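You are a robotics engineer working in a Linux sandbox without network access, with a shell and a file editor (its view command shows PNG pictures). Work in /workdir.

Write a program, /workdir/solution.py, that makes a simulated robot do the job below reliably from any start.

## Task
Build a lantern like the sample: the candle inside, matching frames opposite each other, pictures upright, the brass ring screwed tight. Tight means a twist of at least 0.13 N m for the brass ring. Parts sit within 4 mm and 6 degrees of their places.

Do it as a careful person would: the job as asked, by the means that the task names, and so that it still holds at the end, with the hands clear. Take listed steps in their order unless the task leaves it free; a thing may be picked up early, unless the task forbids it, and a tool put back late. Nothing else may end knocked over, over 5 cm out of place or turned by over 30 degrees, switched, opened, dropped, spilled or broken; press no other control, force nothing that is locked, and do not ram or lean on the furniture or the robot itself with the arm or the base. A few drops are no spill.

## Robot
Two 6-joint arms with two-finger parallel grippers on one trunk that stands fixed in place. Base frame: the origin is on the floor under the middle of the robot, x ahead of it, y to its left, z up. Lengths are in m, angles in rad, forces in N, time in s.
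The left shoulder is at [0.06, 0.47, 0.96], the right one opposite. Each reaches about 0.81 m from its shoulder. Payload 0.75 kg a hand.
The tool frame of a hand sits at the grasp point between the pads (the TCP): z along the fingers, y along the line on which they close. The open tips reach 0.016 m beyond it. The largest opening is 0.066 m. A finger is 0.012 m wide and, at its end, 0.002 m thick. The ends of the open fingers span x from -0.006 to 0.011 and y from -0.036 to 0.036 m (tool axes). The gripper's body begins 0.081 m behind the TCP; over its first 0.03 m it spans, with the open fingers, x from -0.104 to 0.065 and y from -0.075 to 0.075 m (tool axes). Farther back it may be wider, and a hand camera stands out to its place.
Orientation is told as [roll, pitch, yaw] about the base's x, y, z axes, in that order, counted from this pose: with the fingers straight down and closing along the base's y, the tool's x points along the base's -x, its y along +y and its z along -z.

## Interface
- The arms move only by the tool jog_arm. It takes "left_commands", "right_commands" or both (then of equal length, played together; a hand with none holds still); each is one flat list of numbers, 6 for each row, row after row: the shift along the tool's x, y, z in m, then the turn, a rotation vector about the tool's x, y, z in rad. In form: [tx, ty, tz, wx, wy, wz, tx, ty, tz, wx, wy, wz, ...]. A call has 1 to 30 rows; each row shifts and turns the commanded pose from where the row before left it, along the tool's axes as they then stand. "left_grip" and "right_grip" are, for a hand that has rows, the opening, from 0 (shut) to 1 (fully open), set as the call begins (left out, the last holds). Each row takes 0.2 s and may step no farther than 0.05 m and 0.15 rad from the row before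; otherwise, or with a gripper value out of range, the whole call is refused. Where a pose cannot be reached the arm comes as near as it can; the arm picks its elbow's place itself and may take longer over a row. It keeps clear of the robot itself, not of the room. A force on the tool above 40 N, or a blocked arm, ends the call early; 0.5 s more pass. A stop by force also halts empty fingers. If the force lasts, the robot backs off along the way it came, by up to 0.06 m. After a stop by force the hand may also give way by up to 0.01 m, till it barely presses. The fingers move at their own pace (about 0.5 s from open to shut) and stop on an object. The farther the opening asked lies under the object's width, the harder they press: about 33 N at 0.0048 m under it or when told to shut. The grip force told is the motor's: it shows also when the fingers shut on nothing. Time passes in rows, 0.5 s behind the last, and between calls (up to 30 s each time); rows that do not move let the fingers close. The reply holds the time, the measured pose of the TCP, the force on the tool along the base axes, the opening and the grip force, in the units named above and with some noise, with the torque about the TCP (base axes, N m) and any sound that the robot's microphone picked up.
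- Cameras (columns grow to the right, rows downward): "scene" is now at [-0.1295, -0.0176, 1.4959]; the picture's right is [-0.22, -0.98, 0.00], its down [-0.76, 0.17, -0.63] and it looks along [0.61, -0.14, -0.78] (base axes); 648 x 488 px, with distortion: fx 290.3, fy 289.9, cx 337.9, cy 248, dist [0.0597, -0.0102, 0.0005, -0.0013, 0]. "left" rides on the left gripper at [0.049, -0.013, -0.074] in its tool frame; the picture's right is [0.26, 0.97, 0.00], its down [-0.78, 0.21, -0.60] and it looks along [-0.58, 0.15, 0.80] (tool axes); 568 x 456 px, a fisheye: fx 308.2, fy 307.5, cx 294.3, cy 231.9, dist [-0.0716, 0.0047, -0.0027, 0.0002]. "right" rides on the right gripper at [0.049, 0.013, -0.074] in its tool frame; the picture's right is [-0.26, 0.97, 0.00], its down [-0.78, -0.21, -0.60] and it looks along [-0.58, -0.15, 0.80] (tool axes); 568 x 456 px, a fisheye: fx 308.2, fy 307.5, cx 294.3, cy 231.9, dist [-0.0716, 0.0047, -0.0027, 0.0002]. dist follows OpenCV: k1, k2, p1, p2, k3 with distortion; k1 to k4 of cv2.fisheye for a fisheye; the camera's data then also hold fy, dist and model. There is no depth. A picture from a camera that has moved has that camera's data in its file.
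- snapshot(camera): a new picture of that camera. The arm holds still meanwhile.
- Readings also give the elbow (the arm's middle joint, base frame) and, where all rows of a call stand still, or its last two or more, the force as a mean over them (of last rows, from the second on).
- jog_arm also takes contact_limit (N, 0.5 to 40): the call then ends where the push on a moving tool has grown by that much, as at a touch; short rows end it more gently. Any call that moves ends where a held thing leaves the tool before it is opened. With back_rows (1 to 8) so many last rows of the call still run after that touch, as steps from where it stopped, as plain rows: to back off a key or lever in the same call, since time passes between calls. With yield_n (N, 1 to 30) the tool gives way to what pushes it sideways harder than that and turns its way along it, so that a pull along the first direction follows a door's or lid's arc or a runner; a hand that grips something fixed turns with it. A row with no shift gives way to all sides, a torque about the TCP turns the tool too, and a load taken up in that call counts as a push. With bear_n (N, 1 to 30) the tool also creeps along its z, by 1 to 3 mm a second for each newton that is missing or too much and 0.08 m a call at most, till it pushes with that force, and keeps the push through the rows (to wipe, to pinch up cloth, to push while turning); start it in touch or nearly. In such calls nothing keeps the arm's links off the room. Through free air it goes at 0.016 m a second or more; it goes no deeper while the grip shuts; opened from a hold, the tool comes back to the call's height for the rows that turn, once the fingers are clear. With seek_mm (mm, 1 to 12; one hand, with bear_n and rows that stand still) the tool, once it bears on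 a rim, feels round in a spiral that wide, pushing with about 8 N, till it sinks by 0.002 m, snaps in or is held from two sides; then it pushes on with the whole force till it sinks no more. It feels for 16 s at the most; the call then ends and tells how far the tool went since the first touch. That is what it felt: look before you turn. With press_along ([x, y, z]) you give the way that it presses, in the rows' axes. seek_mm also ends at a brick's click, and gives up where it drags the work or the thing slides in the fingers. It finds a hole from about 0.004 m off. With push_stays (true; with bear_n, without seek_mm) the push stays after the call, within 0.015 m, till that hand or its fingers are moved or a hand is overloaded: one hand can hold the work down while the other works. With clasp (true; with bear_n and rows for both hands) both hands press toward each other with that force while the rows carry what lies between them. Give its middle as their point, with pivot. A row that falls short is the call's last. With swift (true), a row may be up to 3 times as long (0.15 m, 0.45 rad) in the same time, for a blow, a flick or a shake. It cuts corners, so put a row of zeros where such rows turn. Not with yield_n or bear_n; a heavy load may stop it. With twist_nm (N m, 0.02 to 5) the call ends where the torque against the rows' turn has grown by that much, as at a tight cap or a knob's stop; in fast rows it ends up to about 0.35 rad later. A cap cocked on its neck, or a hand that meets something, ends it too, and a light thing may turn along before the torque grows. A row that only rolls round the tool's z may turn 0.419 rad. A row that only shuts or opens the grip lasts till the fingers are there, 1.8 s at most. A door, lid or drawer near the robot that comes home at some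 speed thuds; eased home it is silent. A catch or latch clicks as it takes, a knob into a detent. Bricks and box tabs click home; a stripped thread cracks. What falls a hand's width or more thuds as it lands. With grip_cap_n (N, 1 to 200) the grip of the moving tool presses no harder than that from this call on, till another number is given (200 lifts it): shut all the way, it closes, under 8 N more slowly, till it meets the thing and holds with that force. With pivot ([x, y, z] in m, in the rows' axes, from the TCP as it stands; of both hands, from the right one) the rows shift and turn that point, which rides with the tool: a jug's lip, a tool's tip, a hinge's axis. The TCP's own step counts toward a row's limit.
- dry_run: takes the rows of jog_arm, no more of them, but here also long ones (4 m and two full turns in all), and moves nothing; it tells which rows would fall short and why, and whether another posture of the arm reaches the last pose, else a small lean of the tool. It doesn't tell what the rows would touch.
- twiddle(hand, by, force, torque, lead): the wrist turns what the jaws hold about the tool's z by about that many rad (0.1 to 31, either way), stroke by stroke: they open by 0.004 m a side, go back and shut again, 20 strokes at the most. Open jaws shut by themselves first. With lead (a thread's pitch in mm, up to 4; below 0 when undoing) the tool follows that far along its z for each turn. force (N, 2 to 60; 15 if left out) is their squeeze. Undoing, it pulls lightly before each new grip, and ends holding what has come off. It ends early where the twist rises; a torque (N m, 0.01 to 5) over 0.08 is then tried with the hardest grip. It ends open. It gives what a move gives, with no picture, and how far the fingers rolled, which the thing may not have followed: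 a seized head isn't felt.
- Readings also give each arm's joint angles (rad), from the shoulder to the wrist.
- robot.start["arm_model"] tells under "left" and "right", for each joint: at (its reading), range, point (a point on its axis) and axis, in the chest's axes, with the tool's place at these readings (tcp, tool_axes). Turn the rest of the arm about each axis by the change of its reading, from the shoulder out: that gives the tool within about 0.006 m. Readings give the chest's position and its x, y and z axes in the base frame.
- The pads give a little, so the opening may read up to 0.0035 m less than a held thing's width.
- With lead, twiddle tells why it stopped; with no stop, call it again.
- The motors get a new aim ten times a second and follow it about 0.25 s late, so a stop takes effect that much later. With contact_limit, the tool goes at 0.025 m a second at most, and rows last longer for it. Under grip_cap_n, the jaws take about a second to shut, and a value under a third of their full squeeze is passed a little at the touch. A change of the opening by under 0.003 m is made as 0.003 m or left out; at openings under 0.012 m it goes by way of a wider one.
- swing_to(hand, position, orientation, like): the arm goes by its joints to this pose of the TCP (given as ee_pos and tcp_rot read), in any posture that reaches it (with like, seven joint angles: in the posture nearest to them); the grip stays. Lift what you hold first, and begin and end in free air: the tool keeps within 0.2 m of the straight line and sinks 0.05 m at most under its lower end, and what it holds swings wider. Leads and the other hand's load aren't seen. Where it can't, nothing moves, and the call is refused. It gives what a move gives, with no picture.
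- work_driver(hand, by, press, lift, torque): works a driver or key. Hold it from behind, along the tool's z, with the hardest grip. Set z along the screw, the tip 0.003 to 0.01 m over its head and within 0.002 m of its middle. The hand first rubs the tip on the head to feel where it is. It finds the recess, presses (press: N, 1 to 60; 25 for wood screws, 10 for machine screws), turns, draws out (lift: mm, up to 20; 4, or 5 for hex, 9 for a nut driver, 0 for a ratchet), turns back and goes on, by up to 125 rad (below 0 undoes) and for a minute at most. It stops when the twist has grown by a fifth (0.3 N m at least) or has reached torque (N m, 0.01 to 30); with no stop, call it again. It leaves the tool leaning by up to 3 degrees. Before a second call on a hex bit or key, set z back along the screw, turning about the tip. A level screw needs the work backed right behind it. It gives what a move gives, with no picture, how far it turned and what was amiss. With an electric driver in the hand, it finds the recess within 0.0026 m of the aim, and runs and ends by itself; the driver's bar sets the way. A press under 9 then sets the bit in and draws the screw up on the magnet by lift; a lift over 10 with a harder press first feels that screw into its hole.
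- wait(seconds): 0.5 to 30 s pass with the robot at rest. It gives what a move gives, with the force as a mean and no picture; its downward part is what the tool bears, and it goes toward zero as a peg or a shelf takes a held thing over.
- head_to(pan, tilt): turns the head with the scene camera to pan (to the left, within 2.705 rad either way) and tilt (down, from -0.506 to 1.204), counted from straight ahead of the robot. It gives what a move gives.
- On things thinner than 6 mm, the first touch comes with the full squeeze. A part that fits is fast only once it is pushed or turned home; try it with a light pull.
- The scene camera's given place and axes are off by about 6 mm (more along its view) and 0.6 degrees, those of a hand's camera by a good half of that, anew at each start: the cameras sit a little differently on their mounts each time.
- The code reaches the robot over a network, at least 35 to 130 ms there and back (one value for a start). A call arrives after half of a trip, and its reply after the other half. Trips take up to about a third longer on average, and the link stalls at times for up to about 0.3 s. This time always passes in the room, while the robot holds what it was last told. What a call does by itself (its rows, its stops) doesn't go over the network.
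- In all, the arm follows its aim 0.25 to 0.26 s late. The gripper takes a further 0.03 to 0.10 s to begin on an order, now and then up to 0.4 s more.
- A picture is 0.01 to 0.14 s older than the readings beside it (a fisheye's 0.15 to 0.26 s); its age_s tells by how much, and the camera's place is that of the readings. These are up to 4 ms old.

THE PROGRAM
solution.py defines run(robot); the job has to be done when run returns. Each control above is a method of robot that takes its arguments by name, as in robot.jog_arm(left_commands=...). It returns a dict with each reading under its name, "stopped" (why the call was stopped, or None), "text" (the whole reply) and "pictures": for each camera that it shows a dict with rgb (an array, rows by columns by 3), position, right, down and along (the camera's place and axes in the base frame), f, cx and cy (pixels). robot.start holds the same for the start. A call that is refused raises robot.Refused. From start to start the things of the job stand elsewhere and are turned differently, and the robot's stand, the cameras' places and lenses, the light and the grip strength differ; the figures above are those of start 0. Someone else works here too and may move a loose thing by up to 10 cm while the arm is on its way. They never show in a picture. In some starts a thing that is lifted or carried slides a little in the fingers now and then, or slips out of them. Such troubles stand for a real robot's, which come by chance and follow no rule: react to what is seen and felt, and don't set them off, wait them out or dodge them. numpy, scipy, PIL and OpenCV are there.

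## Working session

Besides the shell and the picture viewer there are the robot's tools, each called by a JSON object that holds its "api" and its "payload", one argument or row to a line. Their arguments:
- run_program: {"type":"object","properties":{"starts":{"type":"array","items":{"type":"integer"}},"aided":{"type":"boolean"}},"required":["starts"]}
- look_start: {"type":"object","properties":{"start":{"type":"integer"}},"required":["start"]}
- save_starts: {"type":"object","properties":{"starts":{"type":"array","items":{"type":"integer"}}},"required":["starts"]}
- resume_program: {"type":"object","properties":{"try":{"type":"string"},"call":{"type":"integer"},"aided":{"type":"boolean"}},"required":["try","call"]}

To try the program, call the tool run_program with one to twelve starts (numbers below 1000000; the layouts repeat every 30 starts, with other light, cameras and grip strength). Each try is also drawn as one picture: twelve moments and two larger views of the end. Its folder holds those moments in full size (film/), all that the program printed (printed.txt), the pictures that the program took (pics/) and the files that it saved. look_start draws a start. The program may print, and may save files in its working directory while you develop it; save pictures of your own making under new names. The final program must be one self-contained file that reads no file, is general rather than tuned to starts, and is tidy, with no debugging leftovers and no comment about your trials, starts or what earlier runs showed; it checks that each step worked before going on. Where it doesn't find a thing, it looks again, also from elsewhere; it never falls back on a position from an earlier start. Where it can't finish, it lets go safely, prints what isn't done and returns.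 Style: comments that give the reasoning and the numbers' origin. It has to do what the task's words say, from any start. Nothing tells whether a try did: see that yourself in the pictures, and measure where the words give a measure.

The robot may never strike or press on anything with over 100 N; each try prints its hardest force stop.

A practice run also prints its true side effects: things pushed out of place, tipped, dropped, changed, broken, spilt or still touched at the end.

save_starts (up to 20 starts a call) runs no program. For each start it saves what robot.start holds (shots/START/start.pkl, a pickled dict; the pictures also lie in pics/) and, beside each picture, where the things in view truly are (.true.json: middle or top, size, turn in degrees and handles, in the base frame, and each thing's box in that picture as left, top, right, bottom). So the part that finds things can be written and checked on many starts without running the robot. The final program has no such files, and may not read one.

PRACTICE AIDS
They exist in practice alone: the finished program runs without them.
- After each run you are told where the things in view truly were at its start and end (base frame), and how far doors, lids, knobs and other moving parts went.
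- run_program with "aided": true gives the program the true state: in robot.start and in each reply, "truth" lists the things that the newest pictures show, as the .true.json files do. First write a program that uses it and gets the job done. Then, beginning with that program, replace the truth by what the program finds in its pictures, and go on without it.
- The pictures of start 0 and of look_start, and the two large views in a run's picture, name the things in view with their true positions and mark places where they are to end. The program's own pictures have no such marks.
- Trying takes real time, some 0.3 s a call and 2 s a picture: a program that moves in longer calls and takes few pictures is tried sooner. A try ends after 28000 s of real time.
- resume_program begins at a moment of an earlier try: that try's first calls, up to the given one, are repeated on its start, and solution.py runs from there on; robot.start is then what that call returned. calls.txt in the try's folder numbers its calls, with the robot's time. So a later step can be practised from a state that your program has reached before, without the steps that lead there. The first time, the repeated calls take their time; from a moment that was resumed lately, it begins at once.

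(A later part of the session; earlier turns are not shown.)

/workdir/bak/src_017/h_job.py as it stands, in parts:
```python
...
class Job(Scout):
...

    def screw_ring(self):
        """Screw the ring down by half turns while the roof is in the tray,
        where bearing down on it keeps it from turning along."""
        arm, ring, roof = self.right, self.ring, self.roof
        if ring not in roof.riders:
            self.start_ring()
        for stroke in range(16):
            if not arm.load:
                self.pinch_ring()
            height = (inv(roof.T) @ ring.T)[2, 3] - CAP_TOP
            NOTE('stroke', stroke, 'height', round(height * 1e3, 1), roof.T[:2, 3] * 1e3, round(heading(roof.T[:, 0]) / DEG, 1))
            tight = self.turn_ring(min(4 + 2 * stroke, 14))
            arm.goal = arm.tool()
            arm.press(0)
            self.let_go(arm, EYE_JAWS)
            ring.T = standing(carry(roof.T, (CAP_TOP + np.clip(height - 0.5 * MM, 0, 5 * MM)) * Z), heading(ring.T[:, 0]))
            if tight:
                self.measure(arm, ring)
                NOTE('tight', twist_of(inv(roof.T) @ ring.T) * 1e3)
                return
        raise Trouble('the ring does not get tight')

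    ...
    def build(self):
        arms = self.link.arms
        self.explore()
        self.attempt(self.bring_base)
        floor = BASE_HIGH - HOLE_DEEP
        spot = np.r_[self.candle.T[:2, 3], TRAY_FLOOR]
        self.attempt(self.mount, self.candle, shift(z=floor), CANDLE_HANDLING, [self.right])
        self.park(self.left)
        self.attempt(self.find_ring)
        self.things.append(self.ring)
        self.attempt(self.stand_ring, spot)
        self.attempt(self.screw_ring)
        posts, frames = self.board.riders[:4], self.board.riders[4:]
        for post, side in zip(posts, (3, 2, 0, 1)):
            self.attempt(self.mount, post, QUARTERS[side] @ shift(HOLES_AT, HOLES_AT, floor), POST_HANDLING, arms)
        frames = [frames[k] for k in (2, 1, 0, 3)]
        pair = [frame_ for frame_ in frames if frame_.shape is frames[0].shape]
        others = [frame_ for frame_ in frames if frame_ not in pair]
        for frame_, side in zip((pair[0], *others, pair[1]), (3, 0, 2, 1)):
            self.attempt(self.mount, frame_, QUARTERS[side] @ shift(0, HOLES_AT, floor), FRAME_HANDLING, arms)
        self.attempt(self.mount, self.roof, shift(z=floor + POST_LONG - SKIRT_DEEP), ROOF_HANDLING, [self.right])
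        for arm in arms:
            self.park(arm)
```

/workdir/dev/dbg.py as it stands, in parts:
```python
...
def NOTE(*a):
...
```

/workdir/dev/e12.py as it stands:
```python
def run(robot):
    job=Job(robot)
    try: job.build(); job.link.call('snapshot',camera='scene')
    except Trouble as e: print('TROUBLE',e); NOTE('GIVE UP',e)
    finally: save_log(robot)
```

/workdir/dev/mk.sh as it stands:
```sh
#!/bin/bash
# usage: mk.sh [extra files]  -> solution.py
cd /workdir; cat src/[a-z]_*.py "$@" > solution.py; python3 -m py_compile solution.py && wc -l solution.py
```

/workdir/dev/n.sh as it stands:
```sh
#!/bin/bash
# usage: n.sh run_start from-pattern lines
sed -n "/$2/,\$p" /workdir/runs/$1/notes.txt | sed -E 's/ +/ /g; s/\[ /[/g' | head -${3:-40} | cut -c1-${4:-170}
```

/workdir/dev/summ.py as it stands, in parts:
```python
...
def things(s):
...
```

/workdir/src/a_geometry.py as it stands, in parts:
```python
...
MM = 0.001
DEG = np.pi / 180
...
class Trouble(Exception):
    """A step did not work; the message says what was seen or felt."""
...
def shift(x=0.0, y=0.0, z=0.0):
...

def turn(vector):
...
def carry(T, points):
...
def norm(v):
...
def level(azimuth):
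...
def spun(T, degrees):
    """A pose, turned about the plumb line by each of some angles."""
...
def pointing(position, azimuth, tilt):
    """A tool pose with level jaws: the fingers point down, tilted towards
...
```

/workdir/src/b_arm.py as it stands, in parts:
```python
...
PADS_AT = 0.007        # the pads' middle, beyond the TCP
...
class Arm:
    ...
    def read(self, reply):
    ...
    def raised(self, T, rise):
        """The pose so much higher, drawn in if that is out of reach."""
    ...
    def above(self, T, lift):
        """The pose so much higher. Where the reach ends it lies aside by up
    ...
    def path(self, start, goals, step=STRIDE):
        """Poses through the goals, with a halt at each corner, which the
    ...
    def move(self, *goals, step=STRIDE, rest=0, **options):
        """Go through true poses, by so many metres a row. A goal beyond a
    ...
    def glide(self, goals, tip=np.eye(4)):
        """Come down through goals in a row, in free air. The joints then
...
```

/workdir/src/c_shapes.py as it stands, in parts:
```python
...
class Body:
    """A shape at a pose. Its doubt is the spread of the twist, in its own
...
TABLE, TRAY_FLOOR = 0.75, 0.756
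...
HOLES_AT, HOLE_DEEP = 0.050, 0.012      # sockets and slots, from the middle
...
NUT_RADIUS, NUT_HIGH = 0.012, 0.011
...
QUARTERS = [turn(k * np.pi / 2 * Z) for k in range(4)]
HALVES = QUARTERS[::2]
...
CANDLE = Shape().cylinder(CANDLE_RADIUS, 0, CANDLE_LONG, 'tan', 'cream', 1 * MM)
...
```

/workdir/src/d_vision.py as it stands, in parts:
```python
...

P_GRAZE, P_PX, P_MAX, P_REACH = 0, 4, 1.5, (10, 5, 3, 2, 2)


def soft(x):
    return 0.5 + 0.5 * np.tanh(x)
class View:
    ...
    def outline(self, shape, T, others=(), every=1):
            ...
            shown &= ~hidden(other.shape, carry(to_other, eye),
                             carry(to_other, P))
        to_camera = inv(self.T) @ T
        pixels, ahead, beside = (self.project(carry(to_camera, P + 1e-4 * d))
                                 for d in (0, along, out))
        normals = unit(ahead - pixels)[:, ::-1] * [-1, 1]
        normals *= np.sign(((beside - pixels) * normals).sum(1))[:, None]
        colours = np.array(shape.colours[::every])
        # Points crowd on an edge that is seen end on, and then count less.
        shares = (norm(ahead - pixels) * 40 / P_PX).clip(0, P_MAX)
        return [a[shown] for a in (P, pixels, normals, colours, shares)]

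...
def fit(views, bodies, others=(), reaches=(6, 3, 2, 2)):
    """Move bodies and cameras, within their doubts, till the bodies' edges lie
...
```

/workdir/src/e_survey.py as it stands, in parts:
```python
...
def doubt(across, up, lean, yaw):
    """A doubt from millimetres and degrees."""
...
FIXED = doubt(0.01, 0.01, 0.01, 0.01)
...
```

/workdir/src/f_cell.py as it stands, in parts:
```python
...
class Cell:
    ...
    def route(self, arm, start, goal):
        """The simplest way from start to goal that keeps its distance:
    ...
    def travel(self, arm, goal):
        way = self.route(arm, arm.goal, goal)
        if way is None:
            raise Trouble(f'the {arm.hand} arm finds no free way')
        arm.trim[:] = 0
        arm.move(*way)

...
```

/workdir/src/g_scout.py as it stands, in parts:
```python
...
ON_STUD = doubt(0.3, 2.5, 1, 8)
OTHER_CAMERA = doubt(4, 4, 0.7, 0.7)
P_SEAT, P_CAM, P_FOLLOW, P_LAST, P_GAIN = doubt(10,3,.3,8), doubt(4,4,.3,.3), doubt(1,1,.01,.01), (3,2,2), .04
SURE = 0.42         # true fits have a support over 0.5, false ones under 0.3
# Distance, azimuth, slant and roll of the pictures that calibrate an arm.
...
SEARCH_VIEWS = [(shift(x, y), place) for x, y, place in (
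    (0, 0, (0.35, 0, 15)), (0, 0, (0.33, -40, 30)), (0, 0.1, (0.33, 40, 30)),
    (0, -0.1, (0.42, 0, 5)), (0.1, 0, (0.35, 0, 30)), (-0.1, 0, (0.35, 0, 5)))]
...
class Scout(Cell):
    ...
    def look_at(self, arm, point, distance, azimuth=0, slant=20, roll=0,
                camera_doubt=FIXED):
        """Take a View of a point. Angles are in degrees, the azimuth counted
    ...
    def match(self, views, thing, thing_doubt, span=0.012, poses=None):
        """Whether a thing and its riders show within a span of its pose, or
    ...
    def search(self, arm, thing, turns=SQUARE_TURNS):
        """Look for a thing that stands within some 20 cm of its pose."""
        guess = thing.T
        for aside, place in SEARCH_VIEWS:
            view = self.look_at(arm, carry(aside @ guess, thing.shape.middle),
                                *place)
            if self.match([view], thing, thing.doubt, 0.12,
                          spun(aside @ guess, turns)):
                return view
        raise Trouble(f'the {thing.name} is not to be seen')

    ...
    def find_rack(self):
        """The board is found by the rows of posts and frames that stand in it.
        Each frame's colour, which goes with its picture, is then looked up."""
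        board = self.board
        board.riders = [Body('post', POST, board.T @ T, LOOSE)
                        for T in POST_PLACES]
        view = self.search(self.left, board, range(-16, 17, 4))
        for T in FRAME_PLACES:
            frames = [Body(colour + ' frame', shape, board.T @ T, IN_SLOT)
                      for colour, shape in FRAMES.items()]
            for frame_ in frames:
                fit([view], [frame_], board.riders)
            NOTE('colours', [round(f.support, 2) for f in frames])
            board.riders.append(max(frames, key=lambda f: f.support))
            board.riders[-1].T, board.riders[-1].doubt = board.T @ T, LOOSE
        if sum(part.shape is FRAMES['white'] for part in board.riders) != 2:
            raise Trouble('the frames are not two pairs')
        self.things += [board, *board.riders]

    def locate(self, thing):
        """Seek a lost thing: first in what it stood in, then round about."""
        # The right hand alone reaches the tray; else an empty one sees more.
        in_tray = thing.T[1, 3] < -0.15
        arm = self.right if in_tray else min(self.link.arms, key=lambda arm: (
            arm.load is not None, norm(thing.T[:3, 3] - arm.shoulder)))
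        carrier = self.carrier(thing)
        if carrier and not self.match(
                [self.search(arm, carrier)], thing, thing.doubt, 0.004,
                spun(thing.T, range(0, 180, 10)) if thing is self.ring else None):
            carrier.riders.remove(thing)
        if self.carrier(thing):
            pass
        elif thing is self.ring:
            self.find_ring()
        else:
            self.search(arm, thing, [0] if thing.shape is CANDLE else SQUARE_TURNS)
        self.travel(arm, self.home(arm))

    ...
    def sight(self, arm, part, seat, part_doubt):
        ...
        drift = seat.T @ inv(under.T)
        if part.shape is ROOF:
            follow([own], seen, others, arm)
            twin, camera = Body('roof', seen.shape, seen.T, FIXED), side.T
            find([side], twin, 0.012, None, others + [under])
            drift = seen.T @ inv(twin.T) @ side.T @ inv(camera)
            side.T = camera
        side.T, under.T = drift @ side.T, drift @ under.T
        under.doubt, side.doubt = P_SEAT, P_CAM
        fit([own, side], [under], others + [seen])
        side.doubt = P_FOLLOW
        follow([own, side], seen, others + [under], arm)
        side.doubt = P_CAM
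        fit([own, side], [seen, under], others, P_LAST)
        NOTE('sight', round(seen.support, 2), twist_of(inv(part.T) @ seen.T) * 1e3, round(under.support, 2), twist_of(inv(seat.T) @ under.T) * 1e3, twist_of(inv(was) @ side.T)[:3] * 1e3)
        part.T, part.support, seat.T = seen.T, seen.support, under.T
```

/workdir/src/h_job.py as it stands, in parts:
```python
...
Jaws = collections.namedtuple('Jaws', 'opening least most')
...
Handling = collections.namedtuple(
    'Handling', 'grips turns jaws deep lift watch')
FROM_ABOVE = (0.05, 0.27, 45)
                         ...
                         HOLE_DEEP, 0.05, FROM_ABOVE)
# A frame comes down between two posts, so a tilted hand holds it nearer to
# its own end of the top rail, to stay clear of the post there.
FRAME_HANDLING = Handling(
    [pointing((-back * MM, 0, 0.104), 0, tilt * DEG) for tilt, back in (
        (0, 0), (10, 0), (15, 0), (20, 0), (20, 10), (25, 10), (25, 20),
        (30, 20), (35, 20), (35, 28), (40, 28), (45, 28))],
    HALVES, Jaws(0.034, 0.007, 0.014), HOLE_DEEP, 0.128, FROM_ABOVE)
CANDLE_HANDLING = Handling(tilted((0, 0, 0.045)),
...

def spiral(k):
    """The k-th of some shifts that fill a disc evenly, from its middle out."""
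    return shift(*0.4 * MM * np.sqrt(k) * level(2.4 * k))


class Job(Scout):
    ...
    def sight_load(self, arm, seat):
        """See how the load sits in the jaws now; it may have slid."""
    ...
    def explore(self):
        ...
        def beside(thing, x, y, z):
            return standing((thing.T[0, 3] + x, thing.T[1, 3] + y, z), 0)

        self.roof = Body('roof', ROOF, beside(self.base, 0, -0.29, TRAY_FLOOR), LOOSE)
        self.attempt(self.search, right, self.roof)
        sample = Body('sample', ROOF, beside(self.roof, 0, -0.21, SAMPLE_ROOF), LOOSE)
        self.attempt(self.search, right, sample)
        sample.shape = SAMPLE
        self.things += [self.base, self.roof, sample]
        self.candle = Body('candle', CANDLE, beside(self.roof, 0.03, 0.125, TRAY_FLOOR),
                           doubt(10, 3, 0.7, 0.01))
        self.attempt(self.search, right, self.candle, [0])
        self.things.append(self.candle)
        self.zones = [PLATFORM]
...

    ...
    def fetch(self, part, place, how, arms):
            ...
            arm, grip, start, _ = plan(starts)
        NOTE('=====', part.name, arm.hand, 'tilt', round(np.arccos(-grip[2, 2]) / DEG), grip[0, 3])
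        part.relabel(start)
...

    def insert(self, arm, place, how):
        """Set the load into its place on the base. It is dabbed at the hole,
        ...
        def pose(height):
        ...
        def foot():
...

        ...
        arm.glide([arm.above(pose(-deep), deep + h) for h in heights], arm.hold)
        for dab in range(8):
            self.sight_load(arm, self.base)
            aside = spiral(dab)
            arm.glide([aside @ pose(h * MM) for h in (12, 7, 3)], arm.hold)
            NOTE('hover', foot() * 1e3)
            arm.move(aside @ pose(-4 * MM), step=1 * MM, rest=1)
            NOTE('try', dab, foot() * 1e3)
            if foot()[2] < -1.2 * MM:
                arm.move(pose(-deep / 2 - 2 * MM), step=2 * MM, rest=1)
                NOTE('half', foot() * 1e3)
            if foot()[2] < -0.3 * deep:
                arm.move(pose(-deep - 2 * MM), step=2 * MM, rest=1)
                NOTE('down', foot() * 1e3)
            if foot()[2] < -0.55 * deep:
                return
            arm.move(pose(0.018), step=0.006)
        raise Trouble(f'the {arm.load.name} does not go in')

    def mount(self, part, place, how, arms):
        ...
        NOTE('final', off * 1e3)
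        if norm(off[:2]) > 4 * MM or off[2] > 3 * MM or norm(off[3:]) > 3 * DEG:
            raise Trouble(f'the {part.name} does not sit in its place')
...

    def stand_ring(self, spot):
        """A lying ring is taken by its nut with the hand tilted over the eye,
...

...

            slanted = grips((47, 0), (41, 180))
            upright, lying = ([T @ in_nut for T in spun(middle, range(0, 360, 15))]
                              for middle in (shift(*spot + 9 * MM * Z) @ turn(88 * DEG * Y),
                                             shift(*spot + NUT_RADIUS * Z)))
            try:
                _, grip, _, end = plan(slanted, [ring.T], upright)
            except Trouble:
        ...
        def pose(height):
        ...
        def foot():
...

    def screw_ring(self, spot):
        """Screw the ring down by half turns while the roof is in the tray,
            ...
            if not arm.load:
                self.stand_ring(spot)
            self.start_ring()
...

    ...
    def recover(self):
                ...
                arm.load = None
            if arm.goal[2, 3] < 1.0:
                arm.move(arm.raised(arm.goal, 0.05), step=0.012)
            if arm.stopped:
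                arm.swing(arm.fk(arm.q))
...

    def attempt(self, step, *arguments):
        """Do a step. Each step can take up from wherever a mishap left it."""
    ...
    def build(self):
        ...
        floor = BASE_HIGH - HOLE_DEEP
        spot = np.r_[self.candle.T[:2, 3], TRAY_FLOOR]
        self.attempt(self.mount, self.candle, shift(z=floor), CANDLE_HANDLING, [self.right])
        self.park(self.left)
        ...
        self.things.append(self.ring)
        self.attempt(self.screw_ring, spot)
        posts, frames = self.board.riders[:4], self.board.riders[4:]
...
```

```bash
cd /workdir && dev/n.sh 018_start38 'frame right\|frame left' 70 150; cat dev/dry.py dev/dryall.sh
```

```text
[556] ===== green frame left tilt 10 0.0
[561] match board 0.74 [0.56 -0.34 -1.21 0.88 1.9 3.68]
[561] match green frame 0.76 [0.23 0.04 0.04 0.33 -0.92 0.47]
[564] take miss [-0.04 -1.03 -0.42 -0.63 -5.38 1.59]
[565] width 0.0084 33.1
[566] lifted [0.29 0.89 -2.45] [0. -0.5 -4.5]
[572] sight 0.61 [17.49 -0.13 -1.81 0.86 -172.71 4.91] 0.82 [0.84 0.15 0.69 1.83 -4.13 1.89] [0.25 0.19 0.31]
[580] sight 0.56 [-2.58 1.54 0.56 17.17 26.94 3.38] 0.82 [-0.57 -0.31 0.01 -0.72 2.64 0.65] [0.32 0.9 0.26]
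[583] hover [-0.72 0.22 2.76 -0.36 4.64 -1.44]
[584] try 0 [-0.15 -1.19 -3.95 -3.8 1.55 -0.21]
[585] half [0.47 -1.06 -8.45 -2.22 -1.39 0.51]
[586] down [1.75 -0.27 -10.74 1.67 -6.06 0.87]
[592] sight 0.63 [-0.16 0.46 1.26 10.55 2.08 0.31] 0.78 [-0.22 -0.08 -0.46 -1.24 1.48 -1.07] [0.29 1.12 0.49]
[592] final [-0.27 0.66 1.8 12.04 3.33 1.37]
[592] ===== white frame left tilt 0 0.0
[597] match board 0.77 [0.53 0.32 -0.12 4.77 -1.71 -1.26]
[597] match white frame 0.75 [0.12 -0.04 0.01 -1.38 0.31 0.14]
[600] take miss [0.52 -0.5 1.08 -3.85 -1.81 3.53]
[601] width 0.0084 33.5
[602] lifted [1.51 -0.03 -2.53] [0.2 0.2 -4.5]
[608] sight 0.66 [0.01 -0.32 0.85 2.43 -4.77 3.12] 0.8 [-0.38 0.27 -0.89 0.85 2.44 -1.44] [-0.47 0.69 0.69]
[616] sight 0.69 [-0.56 0.19 2.06 3.62 5.2 -7.04] 0.76 [0.46 -0.74 0.28 -5.88 0.4 0.2 ] [0.24 2.27 0.92]
[619] hover [-0.13 0.45 1.38 0.31 -1.51 -0.83]
[620] try 0 [0.47 -1.21 -2.71 -2.36 -1.59 -9.55]
[621] half [0.16 -1.17 -6.99 -3.21 -2.51 -9.74]
[622] down [0.92 -2.48 -9.06 -6.32 -6.28 -10.74]
[628] sight 0.68 [-0.26 -0.3 1.57 -2.99 1.16 1.36] 0.74 [-0.04 0.31 0.35 2.82 -0.84 -0.58] [0.26 2.1 0.97]
[628] final [-0.23 -0.56 1.08 -5.82 2. 1.94]
[628] ===== white frame left tilt 10 0.0
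[633] match board 0.81 [-0.04 0. -0.58 -3.87 1.78 6.8 ]
[633] match white frame 0.79 [0.02 -0.08 0.07 -0.5 -0.5 -1.17]
[636] take miss [0.5 0.17 -0.25 -3.79 2.82 -2.12]
[637] width 0.0084 32.2
[638] lifted [0.34 -0.28 -1.32] [-0.4 0. -5.9]
[644] sight 0.7 [-0.71 1.09 0.21 12.54 -2.39 8.66] 0.74 [0.16 0.35 0.52 1.59 0.21 1.37] [0.14 3.36 0.9 ]
[652] sight 0.65 [0.44 0.24 0.6 3.73 -6.01 -1.23] 0.69 [-0.22 -0.13 0.54 -0.63 1.39 0.71] [-0.11 3.95 0.21]
[655] hover [0.13 0.05 1.98 1.28 -2.33 2.69]
[656] try 0 [1. -0.2 -4.19 -0.4 -3.11 -0.12]
[657] half [0.6 -0.36 -7.61 -0.86 -2.94 -1.75]
[658] down [0.72 -0.29 -12.29 -2.03 -3.23 -1. ]
[664] sight 0.74 [-0.07 -0.03 3.56 -1.91 0.58 4.65] 0.71 [0.07 0.18 -0.06 -1.07 0.95 0.36] [1.89 8.56 1.38]
[664] final [-0.17 -0.23 3.57 -0.84 -0.37 4.29]
[664] TROUBLE the white frame does not sit in its place
[667] ===== white frame left tilt 10 0.0
[671] match white frame 0.59 [0.97 -0.51 3.84 7.09 4.48 19.69]
[674] take miss [0.02 -0.03 -1.2 4.37 -4.25 2.64]
[675] width 0.011 33.3
[676] lifted [0.2 -0.02 -2.42] [-0.6 -0.3 -3.9]
[676] no way left [0.43 0.05 0.9 ] [-0.89 0.74 0.98 0.14 1.32 -0.94] 3:load-post -> [0.43 0.05 1. ] [-0.89 0.73 0.68 0.13 1.62 -0.87] 13:load-post
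[676] ['3:load-post', '4:load-post', '13:load-post', '13:load-post', '13:load-post']
[676] ['3:load-post', '-1:load-post', '5:load-post', '42:load-post', '64:load-post', '64:load-post', '33:load-post']
[676] ['3:load-post', '-4:load-post', '5:load-post', '41:load-white frame', '79:load-white frame', '120:load-white frame', '120:load-white frame', '10
[676] TROUBLE the left arm finds no free way
[677] no way left [0.43 0.05 0.94] [-0.89 0.73 0.85 0.13 1.47 -0.91] 3:load-post -> [0.3 0.34 1.08] [-0.5 -0.28 1.8 -0. 1.62 0. ] 139:load-platform
[677] ['3:load-post', '7:load-post', '44:load-post', '88:load-post', '84:load-white frame', '83:load-white frame', '89:load-post', '104:load-post', '1
[677] ['3:load-post', '5:load-post', '40:load-post', '82:load-white frame', '123:load-white frame', '144:load-white frame', '145:load-post', '152:load
[677] ['3:load-post', '4:load-post', '40:load-white frame', '78:load-white frame', '120:load-white frame', '163:load-post', '207:load-post', '209:load
[677] TROUBLE the left arm finds no free way
[685] sight 0.5 [2.32 -0.51 4.55 2.05 -46.43 12.03] 0.71 [0.03 -0.53 -0.67 -2.88 -0.65 2.64] [1.61 3.73 0.82]
[693] sight 0.64 [0.02 -0.04 2.64 23.71 -26.09 -3.46] 0.68 [0.17 0.05 0.67 0.78 0.12 -0.78] [4.93 4.67 -0.83]
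[696] hover [-0.53 -2.84 9.4 -11.23 -4.21 -0.61]
[697] try 0 [0.19 -5.4 9.01 -18.23 -10.22 -3.22]
[702] sight 0.6 [0.65 1.45 -9.79 7.93 0.36 -2.56] 0.67 [0.23 0.42 -0.02 3. -0.98 0.62] [3.09 6.46 1.05]
[705] hover [0.18 1.23 1.57 1.19 1.71 -0.11]
[706] try 1 [-1.57 -1.84 -1.24 -2.54 -2.7 -2.74]
[707] half [-1.42 -3.24 -1.53 -5.26 -5.24 -4.5 ]
[712] sight 0.64 [2.38 1.07 -6.63 5.16 -16.03 5.22] 0.69 [0.01 -0.16 0.13 -0.55 -0.84 -0.7 ] [2.41 6.93 0.7 ]
[715] hover [-0.08 -0.28 3.12 0.61 0.04 4.88]
[716] try 2 [0.71 0.41 -4.87 1.92 -0.84 -1.79]
[717] half [0.46 0.98 -8.18 2.56 -0.34 -1.82]
# dry run of solution.py on the kinematic fake, with vision replaced by the truth
import os,sys,traceback; sys.path.insert(0,'/workdir/dev'); os.makedirs(f'/workdir/tmp/dry{sys.argv[1]}',exist_ok=True); os.chdir(f'/workdir/tmp/dry{sys.argv[1]}')
exec(open('/workdir/dev/off.py').read()); import fake
for s in map(int,sys.argv[1:]):
    ns={}; exec(compile(open('/workdir/solution.py').read(),'solution.py','exec'),ns); seen=set(); rng=np.random.default_rng(s); S=s; s%=30
    def find_(views,body,*a,**k):
        n={'base':'lantern base','board':'slotted board','roof':'lantern roof','candle':'cream candle','ring':'brass ring','sample':'sample lantern'}.get(body.name)
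        body.support=1
        if n and n not in seen:
            seen.add(n)
            if n=='sample lantern':
                try: body.T=TT(one(s,n),.897)
                except IndexError: body.T=TT(one(s,'lantern roof'),.897); body.T=shift(y=-.2)@body.T@turn(rng.uniform(0,2)*Z)
            elif n=='brass ring':
                t=one(s,n); body.T=standing(t['centre'],t['yaw']*DEG)@turn(t['tilt']*DEG*X)@shift(z=-.0237)
            else: body.T=TT(one(s,n),.756 if n in('lantern roof','cream candle') else .75) if s!=27 or n!='slotted board' else standing((.49,.2,.75),-1.57)
        elif n=='brass ring' and 5*DEG<lean_of(body.T)<30*DEG: body.T=standing((*body.T[:2,3],.756),heading(body.T[:,0]))
        elif 'frame' in body.name and not ns['CELL'][0].things: body.support=1-.5*((len(ns['CELL'][0].board.riders)<6)!=('white' in body.name))
        return np.eye(12)*1e-4
    ns['find']=find_; ns['fit']=lambda v,b,*a,**k: [find_(v,x) for x in b][0]
    ns['View'].spots=lambda self,c,h:[np.array(one(s,'brass ring')['centre']) if 'brass ring' not in seen else ns['CELL'][0].ring.T[:3,3]]
    ns['Arm'].band=lambda self,q:(np.zeros(6),np.zeros(6)); ns['STIFFNESS']=1e9; ns['save_log']=lambda r:0
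    ns['Survey'].add=lambda self,arm,base,*a: base; ns['Survey'].worst=lambda *a:0
    t0=time.time(); R=fake.Robot(s,ns,None); R.turn_left=rng.uniform(2,2.5)*2*np.pi
    take=ns['Job'].take
    def take_(self,arm,thing,grip,jaws,*a): R.want=jaws.least+.002; return take(self,arm,thing,grip,jaws,*a)
    ns['Job'].take=take_
    roll=ns['Arm'].roll
    def roll_(self,angle):
        R.turn_left-=angle; roll(self,angle); self.torque=np.array([0,0,.5*(R.turn_left<0)])
    ns['Arm'].roll=roll_
    try: ns['run'](R)
    except Exception: traceback.print_exc()
    print(S,'calls',R.n,round(time.time()-t0,1),' '.join(l.split('=====')[1].strip().replace('tilt ','').replace('-0.0','').replace(' 0.0','').replace('left','L').replace('right','R').replace('white ','').replace('green ','').replace('frame','f').replace('post','p')+',' for l in open(ns['_notes'].name) if '=====' in l),flush=True)
cd /workdir; (python3 dev/dry.py $(seq 0 14) > tmp/d1.txt 2>&1 & python3 dev/dry.py $(seq 15 29) > tmp/d2.txt 2>&1; wait); cat tmp/d1.txt tmp/d2.txt
```

```bash
cd /workdir && cp -r src bak/src_018b && python3 - <<'E'
import re
def sub(f,a,b,n=1):
    s=open(f).read(); assert s.count(a)>=1,(f,a); open(f,'w').write(s.replace(a,b) if n==0 else s.replace(a,b,n))
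f='src/h_job.py'
sub(f,'''# A frame comes down between two posts, so a tilted hand holds it nearer to
# its own end of the top rail, to stay clear of the post there.
FRAME_HANDLING = Handling(
    [pointing((-back * MM, 0, 0.104), 0, tilt * DEG) for tilt, back in (
        (0, 0), (10, 0), (15, 0), (20, 0), (20, 10), (25, 10), (25, 20),
        (30, 20), (35, 20), (35, 28), (40, 28), (45, 28))],
    HALVES, Jaws(0.034, 0.007, 0.014), HOLE_DEEP, 0.128, FROM_ABOVE)''',
'''# A frame swivels unless its top rail lies across the middle of the pads. It
# comes down between two posts, so a tilted hand holds it nearer to its own
# end of that rail, to stay clear of the post there.
FRAME_HANDLING = Handling(
    [pointing((-back * MM, 0, 0.108), 0, tilt * DEG) @ shift(z=-PADS_AT)
     for tilt, back in ((0, 0), (10, 0), (15, 0), (20, 0), (20, 10), (25, 10),
                        (25, 20), (30, 20), (35, 20), (35, 28), (40, 28), (45, 28))],
    HALVES, Jaws(0.034, 0.007, 0.014), HOLE_DEEP, 0.128, FROM_ABOVE)''')
sub(f,'''def spiral(k):
    """The k-th of some shifts that fill a disc evenly, from its middle out."""
    return shift(*0.4 * MM * np.sqrt(k) * level(2.4 * k))''','''def spiral(k, pitch):
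    """The k-th of some shifts that fill a disc evenly, from its middle out."""
    return shift(*pitch * np.sqrt(k) * level(2.4 * k))''')
sub(f,'''        for dab in range(8):
            self.sight_load(arm, self.base)
            aside = spiral(dab)
            arm.glide([aside @ pose(h * MM) for h in (12, 7, 3)], arm.hold)
            NOTE('hover', foot() * 1e3)
            arm.move(aside @ pose(-4 * MM), step=1 * MM, rest=1)
            NOTE('try', dab, foot() * 1e3)
            if foot()[2] < -1.2 * MM:
                arm.move(pose(-deep / 2 - 2 * MM), step=2 * MM, rest=1)
                NOTE('half', foot() * 1e3)
            if foot()[2] < -0.3 * deep:
                arm.move(pose(-deep - 2 * MM), step=2 * MM, rest=1)
                NOTE('down', foot() * 1e3)
            if foot()[2] < -0.55 * deep:
                return
            arm.move(pose(0.018), step=0.006)''','''        rim = 0.0       # the height at which the last dab was held up
        for dab in range(10):
            self.sight_load(arm, self.base)
            aside = spiral(dab, 0.8 * MM)
            arm.glide([aside @ pose(rim + h * MM) for h in (12, 7, 3)], arm.hold)
            NOTE('hover', foot() * 1e3)
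            arm.move(aside @ pose(rim - 4 * MM), step=1 * MM, rest=1)
            NOTE('try', dab, foot() * 1e3)
            if foot()[2] < rim - 1.2 * MM:
                arm.move(aside @ pose(rim - deep / 2 - 2 * MM), step=2 * MM, rest=1)
                NOTE('half', foot() * 1e3)
            if foot()[2] < rim - 0.3 * deep:
                arm.move(pose(-deep - 2 * MM), step=2 * MM, rest=1)
                NOTE('down', foot() * 1e3)
            if foot()[2] < rim / 2 - 0.55 * deep:
                return
            rim = np.clip(foot()[2], 0, 5 * MM)
            arm.move(pose(rim + 0.018), step=0.006)''')
sub(f,'aside = spiral(dab)\n','aside = spiral(dab, 0.4 * MM)\n')
sub(f,'off[2] > 3 * MM or','off[2] > 4.5 * MM or')
sub(f,'def stand_ring(self, spot):','def stand_ring(self):')
sub(f,'''            upright, lying = ([T @ in_nut for T in spun(middle, range(0, 360, 15))]
                              for middle in (shift(*spot + 9 * MM * Z) @ turn(88 * DEG * Y),
                                             shift(*spot + NUT_RADIUS * Z)))''','''            upright, lying = (
                [T @ in_nut for spot in self.free_spots
                 for T in spun(shift(*spot) @ middle, range(0, 360, 15))]
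                for middle in (shift(z=9 * MM) @ turn(88 * DEG * Y),
                               shift(z=NUT_RADIUS)))''')
sub(f,'def screw_ring(self, spot):','def screw_ring(self):')
sub(f,'self.stand_ring(spot)','self.stand_ring()')
sub(f,"        spot = np.r_[self.candle.T[:2, 3], TRAY_FLOOR]\n","")
sub(f,'self.attempt(self.screw_ring, spot)','self.attempt(self.screw_ring)')
sub(f,'''        self.candle = Body('candle', CANDLE, beside(self.roof, 0.03, 0.125, TRAY_FLOOR),''','''        # The roof lies square in the tray, whose left end is for small parts.
        tray = max((self.roof.T @ quarter for quarter in QUARTERS),
                   key=lambda T: T[0, 0])
        self.free_spots = [np.r_[carry(tray, (x, 0.125, 0))[:2], TRAY_FLOOR]
                           for x in (0, 0.04, -0.04)]
        self.candle = Body('candle', CANDLE, beside(self.roof, 0.03, 0.125, TRAY_FLOOR),''')
sub(f,'''            if arm.goal[2, 3] < 1.0:
                arm.move(arm.raised(arm.goal, 0.05), step=0.012)
            if arm.stopped:''','''            if arm.goal[2, 3] < 1.0:
                arm.move(arm.above(arm.goal, 0.03), step=0.012)
            if arm.stopped:''')
f='src/f_cell.py'
sub(f,'''        way = self.route(arm, arm.goal, goal)
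        if way is None:
            raise Trouble(f'the {arm.hand} arm finds no free way')
        arm.trim[:] = 0
        arm.move(*way)''','''        """Go by a free way; a hand that is hemmed in first rises straight."""
        for _ in range(5):
            way = self.route(arm, arm.goal, goal)
            if way:
                arm.trim[:] = 0
                return arm.move(*way)
            NOTE('hemmed in')
            arm.move(arm.above(arm.goal, 0.03), step=0.012)
        raise Trouble(f'the {arm.hand} arm finds no free way')''')
f='src/g_scout.py'
sub(f,'''        """Look for a thing that stands within some 20 cm of its pose."""
        guess = thing.T
        for aside, place in SEARCH_VIEWS:
            view = self.look_at(arm, carry(aside @ guess, thing.shape.middle),
                                *place)
            if self.match([view], thing, thing.doubt, 0.12,
                          spun(aside @ guess, turns)):
                return view
        raise Trouble(f'the {thing.name} is not to be seen')''','''        """Look for a thing that stands within some 20 cm of its pose. Other
        edges may mimic it in one view, so a second one has to agree."""
        guess = thing.T
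        for aside, place in SEARCH_VIEWS:
            poses = spun(aside @ guess, turns)
            views = [self.look_at(arm, carry(aside @ guess, thing.shape.middle),
                                  *place)]
            if self.match(views, thing, thing.doubt, 0.12, poses):
                views.append(self.look_at(
                    arm, carry(thing.T, thing.shape.middle), 0.3,
                    30 if place[1] <= 0 else -30, 30, 0, doubt(3, 3, 0.3, 0.3)))
                if self.match(views, thing, thing.doubt, 0.12, poses):
                    return views
        thing.T = guess
        raise Trouble(f'the {thing.name} is not to be seen')''')
sub(f,'view = self.search(self.left, board, range(-16, 17, 4))','views = self.search(self.left, board, range(-16, 17, 4))')
sub(f,'fit([view], [frame_], board.riders)','fit(views, [frame_], board.riders)')
sub(f,'[self.search(arm, carrier)], thing','self.search(arm, carrier), thing')
sub(f,'''P_SEAT, P_CAM, P_FOLLOW, P_LAST, P_GAIN = doubt(10,3,.3,8), doubt(4,4,.3,.3), doubt(1,1,.01,.01), (3,2,2), .04
''','')
sub(f,'OTHER_CAMERA = doubt(4, 4, 0.7, 0.7)','OTHER_CAMERA = doubt(4, 4, 0.3, 0.3)')
sub(f,'P_GAIN','0.04')
sub(f,'under.doubt, side.doubt = P_SEAT, P_CAM','under.doubt, side.doubt = doubt(10, 3, 0.3, 8), OTHER_CAMERA')
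sub(f,'side.doubt = P_FOLLOW','side.doubt = doubt(1, 1, 0.01, 0.01)')
sub(f,'side.doubt = P_CAM','side.doubt = OTHER_CAMERA')
sub(f,'P_LAST','(3, 2, 2)')
sub(f,'0, doubt(3, 3, 0.3, 0.3)))','0, OTHER_CAMERA))')
f='src/d_vision.py'
sub(f,'''
P_GRAZE, P_PX, P_MAX, P_REACH = 0, 4, 1.5, (10, 5, 3, 2, 2)

''','')
sub(f,'P_GRAZE','0')
sub(f,'''        # Points crowd on an edge that is seen end on, and then count less.
        shares = (norm(ahead - pixels) * 40 / P_PX).clip(0, P_MAX)''','''        # Points crowd on an edge that is seen end on, and then count less:
        # one that has 4 px to itself, at a pitch of 4 mm, counts as 1.
        shares = (norm(ahead - pixels) * 10).clip(0, 1.5)''')
E
grep -n "P_[A-Z]* " src/*.py | grep -v CAP_ | head; head -8 src/d_vision.py; dev/mk.sh dev/dbg.py dev/e12.py; python3 - <<'E'
import sys; sys.path.insert(0,'/workdir/dev')
from summ import things
for s in range(30):
    t={x['name']:x for x in things(s)}
    tr=[v for k,v in t.items() if 'tray' in k]
    print(s, tr[0]['yaw'] if tr else None, t['lantern roof']['yaw'], end=' | ')
E
```

```text
# ------------------------------------------------------------------ seeing

def soft(x):
    return 0.5 + 0.5 * np.tanh(x)


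class View:
1894 solution.py
0 -91.0 -91.0 | 1 -88.0 -88.0 | 2 -88.0 -88.0 | 3 -89.0 -89.0 | 4 -89.0 -89.0 | 5 -88.0 -88.0 | 6 -89.0 -89.0 | 7 -89.0 -89.0 | 8 -84.0 -84.0 | 9 -92.0 -92.0 | 10 -91.0 -91.0 | 11 -89.0 -89.0 | 12 -93.0 -93.0 | 13 -93.0 -93.0 | 14 -90.0 -90.0 | 15 -88.0 -88.0 | 16 -93.0 -93.0 | 17 -87.0 -87.0 | 18 -87.0 -87.0 | 19 -93.0 -93.0 | 20 -94.0 -94.0 | 21 -97.0 -97.0 | 22 -89.0 -89.0 | 23 -88.0 -88.0 | 24 -98.0 -98.0 | 25 -90.0 -90.0 | 26 -88.0 -88.0 | 27 -96.0 -96.0 | 28 -86.0 -86.0 | 29 None -85.0 | 
```

```bash
cd /workdir && python3 - <<'E'
def sub(f,a,b,n=1):
    s=open(f).read(); assert s.count(a)>=1,(f,a); open(f,'w').write(s.replace(a,b) if n==0 else s.replace(a,b,n))
f='src/g_scout.py'
sub(f,'''0.12, poses):
                    return views''','''0.12, poses):
                    views[1].doubt = FIXED
                    return views''')
E
dev/mk.sh dev/dbg.py dev/e12.py; time bash dev/dryall.sh
```

```text
1895 solution.py
0 calls 494 7.2 candle R 0, p R 25, p L 15, p L 10, p L 10, f L 20 12394141003279683, f L 0 -8.572527594031473e-19, f L 35 32015035054457325, f L 10 01215537243668512, roof R 0,
1 calls 531 7.1 candle R 0, ring 0 104, ring 47 16, p L 10, p L 0, p L 0, p L 0, f L 0 -8.572527594031473e-19, f L 0 -8.572527594031473e-19, f L 10 01215537243668512, f L 0 -8.572527594031473e-19, roof R 0,
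2 calls 498 6.9 candle R 0, ring 41 11, p R 10, p L 10, p L 0, p L 0, f L 15 018117333157176472, f L 0 -8.572527594031473e-19, f R 25 22958327832184898, f L 0 -8.572527594031473e-19, roof R 0,
3 calls 517 6.5 candle R 0, ring 0 104, ring 47 16, p R 0, p R 0, p R 0, p L 10, f R 20 023941410032796823, f L 15 018117333157176472, f R 10 01215537243668512, f L 20 023941410032796823, roof R 0,
4 calls 541 6.5 candle R 0, ring 0 98, ring 47 10, p R 15, p R 20, p L 15, p L 20, f L 30 235, f L 15 018117333157176472, f R 35 24015035054457325, f L 20 023941410032796823, roof R 0,
5 calls 538 7.0 candle R 0, ring 0 104, ring 47 16, p L 0, p L 0, p L 0, p L 0, f L 0 -8.572527594031473e-19, f L 0 -8.572527594031473e-19, f L 0 -8.572527594031473e-19, f L 0 -8.572527594031473e-19, roof R 10,
6 calls 495 6.2 candle R 25, p L 25, p L 0, p L 0, p L 10, f L 15 018117333157176472, f L 0 -8.572527594031473e-19, f L 20 023941410032796823, f L 0 -8.572527594031473e-19, roof R 35,
7 calls 514 6.4 candle R 0, ring 47 9, p R 25, p L 15, p L 10, p L 10, f L 25 12958327832184896, f L 0 -8.572527594031473e-19, f L 40 3249951326780578, f L 10 01215537243668512, roof R 0,
8 calls 520 6.7 candle R 30, ring 0 104, ring 47 16, p L 10, p L 0, p L 0, p L 10, f L 10 01215537243668512, f L 0 -8.572527594031473e-19, f L 10 01215537243668512, f L 0 -8.572527594031473e-19, roof R 40,
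9 calls 498 6.4 candle R 0, p L 10, p L 0, p L 0, p L 0, f L 0 -8.572527594031473e-19, f L 0 -8.572527594031473e-19, f L 0 -8.572527594031473e-19, f L 0 -8.572527594031473e-19, roof R 0,
10 calls 519 6.6 candle R 0, ring 47 16, p L 15, p L 0, p L 0, p L 0, f L 10 01215537243668512, f L 0 -8.572527594031473e-19, f L 15 018117333157176472, f L 0 -8.572527594031473e-19, roof R 10,
11 calls 474 6.1 candle R 0, p L 15, p L 0, p L 0, p L 0, f L 10 01215537243668512, f L 0 -8.572527594031473e-19, f L 20 023941410032796823, f L 0 -8.572527594031473e-19, roof R 0,
12 calls 519 6.7 candle R 0, ring 0 104, ring 47 16, p R 25, p L 15, p L 10, p L 15, f L 25 12958327832184896, f L 10 01215537243668512, f L 40 3249951326780578, f L 10 01215537243668512, roof R 10,
13 calls 518 6.6 candle R 0, ring 41 16, p L 10, p L 0, p L 0, p L 0, f L 0 -8.572527594031473e-19, f L 0 -8.572527594031473e-19, f L 10 01215537243668512, f L 0 -8.572527594031473e-19, roof R 0,
14 calls 498 6.3 candle R 15, p L 10, p L 0, p L 0, p L 0, f L 0 -8.572527594031473e-19, f L 0 -8.572527594031473e-19, f L 0 -8.572527594031473e-19, f L 0 -8.572527594031473e-19, roof R 30,
15 calls 495 7.7 candle R 0, p L 0, p L 0, p L 0, p L 0, f L 0 -8.572527594031473e-19, f L 0 -8.572527594031473e-19, f L 0 -8.572527594031473e-19, f L 0 -8.572527594031473e-19, roof R 10,
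16 calls 532 7.1 candle R 0, ring 0 104, ring 41 16, p R 10, p L 0, p L 0, p L 0, f L 10 01215537243668512, f L 0 -8.572527594031473e-19, f L 20 023941410032796823, f L 0 -8.572527594031473e-19, roof R 0,
17 calls 519 6.7 candle R 0, ring 47 10, p R 10, p L 10, p L 0, p L 0, f L 10 01215537243668512, f L 0 -8.572527594031473e-19, f L 25 12958327832184896, f L 0 -8.572527594031473e-19, roof R 0,
18 calls 531 6.5 candle R 10, ring 0 98, ring 47 10, p L 0, p L 0, p L 0, p L 0, f L 0 -8.572527594031473e-19, f L 0 -8.572527594031473e-19, f L 0 -8.572527594031473e-19, f L 0 -8.572527594031473e-19, roof R 20,
19 calls 534 7.1 candle R 15, ring 0 104, ring 41 16, p L 0, p L 0, p L 0, p L 0, f L 0 -8.572527594031473e-19, f L 0 -8.572527594031473e-19, f L 0 -8.572527594031473e-19, f L 0 -8.572527594031473e-19, roof R 25,
20 calls 500 6.5 candle R 0, ring 47 16, p R 35, p L 20, p L 10, p L 20, f L 25 22958327832184898, f L 10 01215537243668512, f L 40 3249951326780578, f L 10 01215537243668512, roof R 10,
21 calls 496 6.3 candle R 0, p R 0, p L 10, p L 0, p L 0, f L 15 018117333157176472, f L 0 -8.572527594031473e-19, f R 20 12394141003279683, f L 10 01215537243668512, roof R 0,
22 calls 503 6.4 candle R 10, ring 47 16, p L 30, p L 10, p L 10, p L 10, f L 20 023941410032796823, f L 0 -8.572527594031473e-19, f L 25 12958327832184896, f L 0 -8.572527594031473e-19, roof R 25,
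23 calls 495 6.5 candle R 20, p L 0, p L 0, p L 0, p L 0, f L 0 -8.572527594031473e-19, f L 0 -8.572527594031473e-19, f L 0 -8.572527594031473e-19, f L 0 -8.572527594031473e-19, roof R 25,
24 calls 480 6.9 candle R 10, p L 0, p L 0, p L 0, p L 0, f L 0 -8.572527594031473e-19, f L 0 -8.572527594031473e-19, f L 0 -8.572527594031473e-19, f L 0 -8.572527594031473e-19, roof R 15,
25 calls 473 5.6 candle R 0, p L 0, p L 0, p L 0, p L 0, f L 0 -8.572527594031473e-19, f L 0 -8.572527594031473e-19, f L 0 -8.572527594031473e-19, f L 0 -8.572527594031473e-19, roof R 10,
26 calls 493 6.2 candle R 0, p L 0, p L 0, p L 0, p L 0, f L 0 -8.572527594031473e-19, f L 0 -8.572527594031473e-19, f L 0 -8.572527594031473e-19, f L 0 -8.572527594031473e-19, roof R 10,
27 calls 496 6.4 candle R 10, p L 30, p L 10, p L 10, p L 10, f L 20 023941410032796823, f L 0 -8.572527594031473e-19, f L 25 12958327832184896, f L 0 -8.572527594031473e-19, roof R 25,
28 calls 538 7.2 candle R 0, ring 0 99, ring 41 11, p L 0, p L 0, p L 0, p L 0, f L 0 -8.572527594031473e-19, f L 0 -8.572527594031473e-19, f L 0 -8.572527594031473e-19, f L 0 -8.572527594031473e-19, roof R 10,
29 calls 515 6.7 candle R 10, ring 0 104, ring 41 16, p L 0, p L 0, p L 0, p L 0, f L 0 -8.572527594031473e-19, f L 0 -8.572527594031473e-19, f L 0 -8.572527594031473e-19, f L 0 -8.572527594031473e-19, roof R 20,
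real	1m41.722s
user	3m15.507s
sys	0m5.875s
```

```bash
cd /workdir && sed -i "s|round(np.arccos(-grip\[2, 2\]) / DEG), grip\[0, 3\])|round(np.arccos(-grip[2, 2]) / DEG), round(grip[0, 3] * 1e3))|" src/h_job.py && dev/mk.sh dev/dbg.py dev/e12.py
```

```text
1895 solution.py
```

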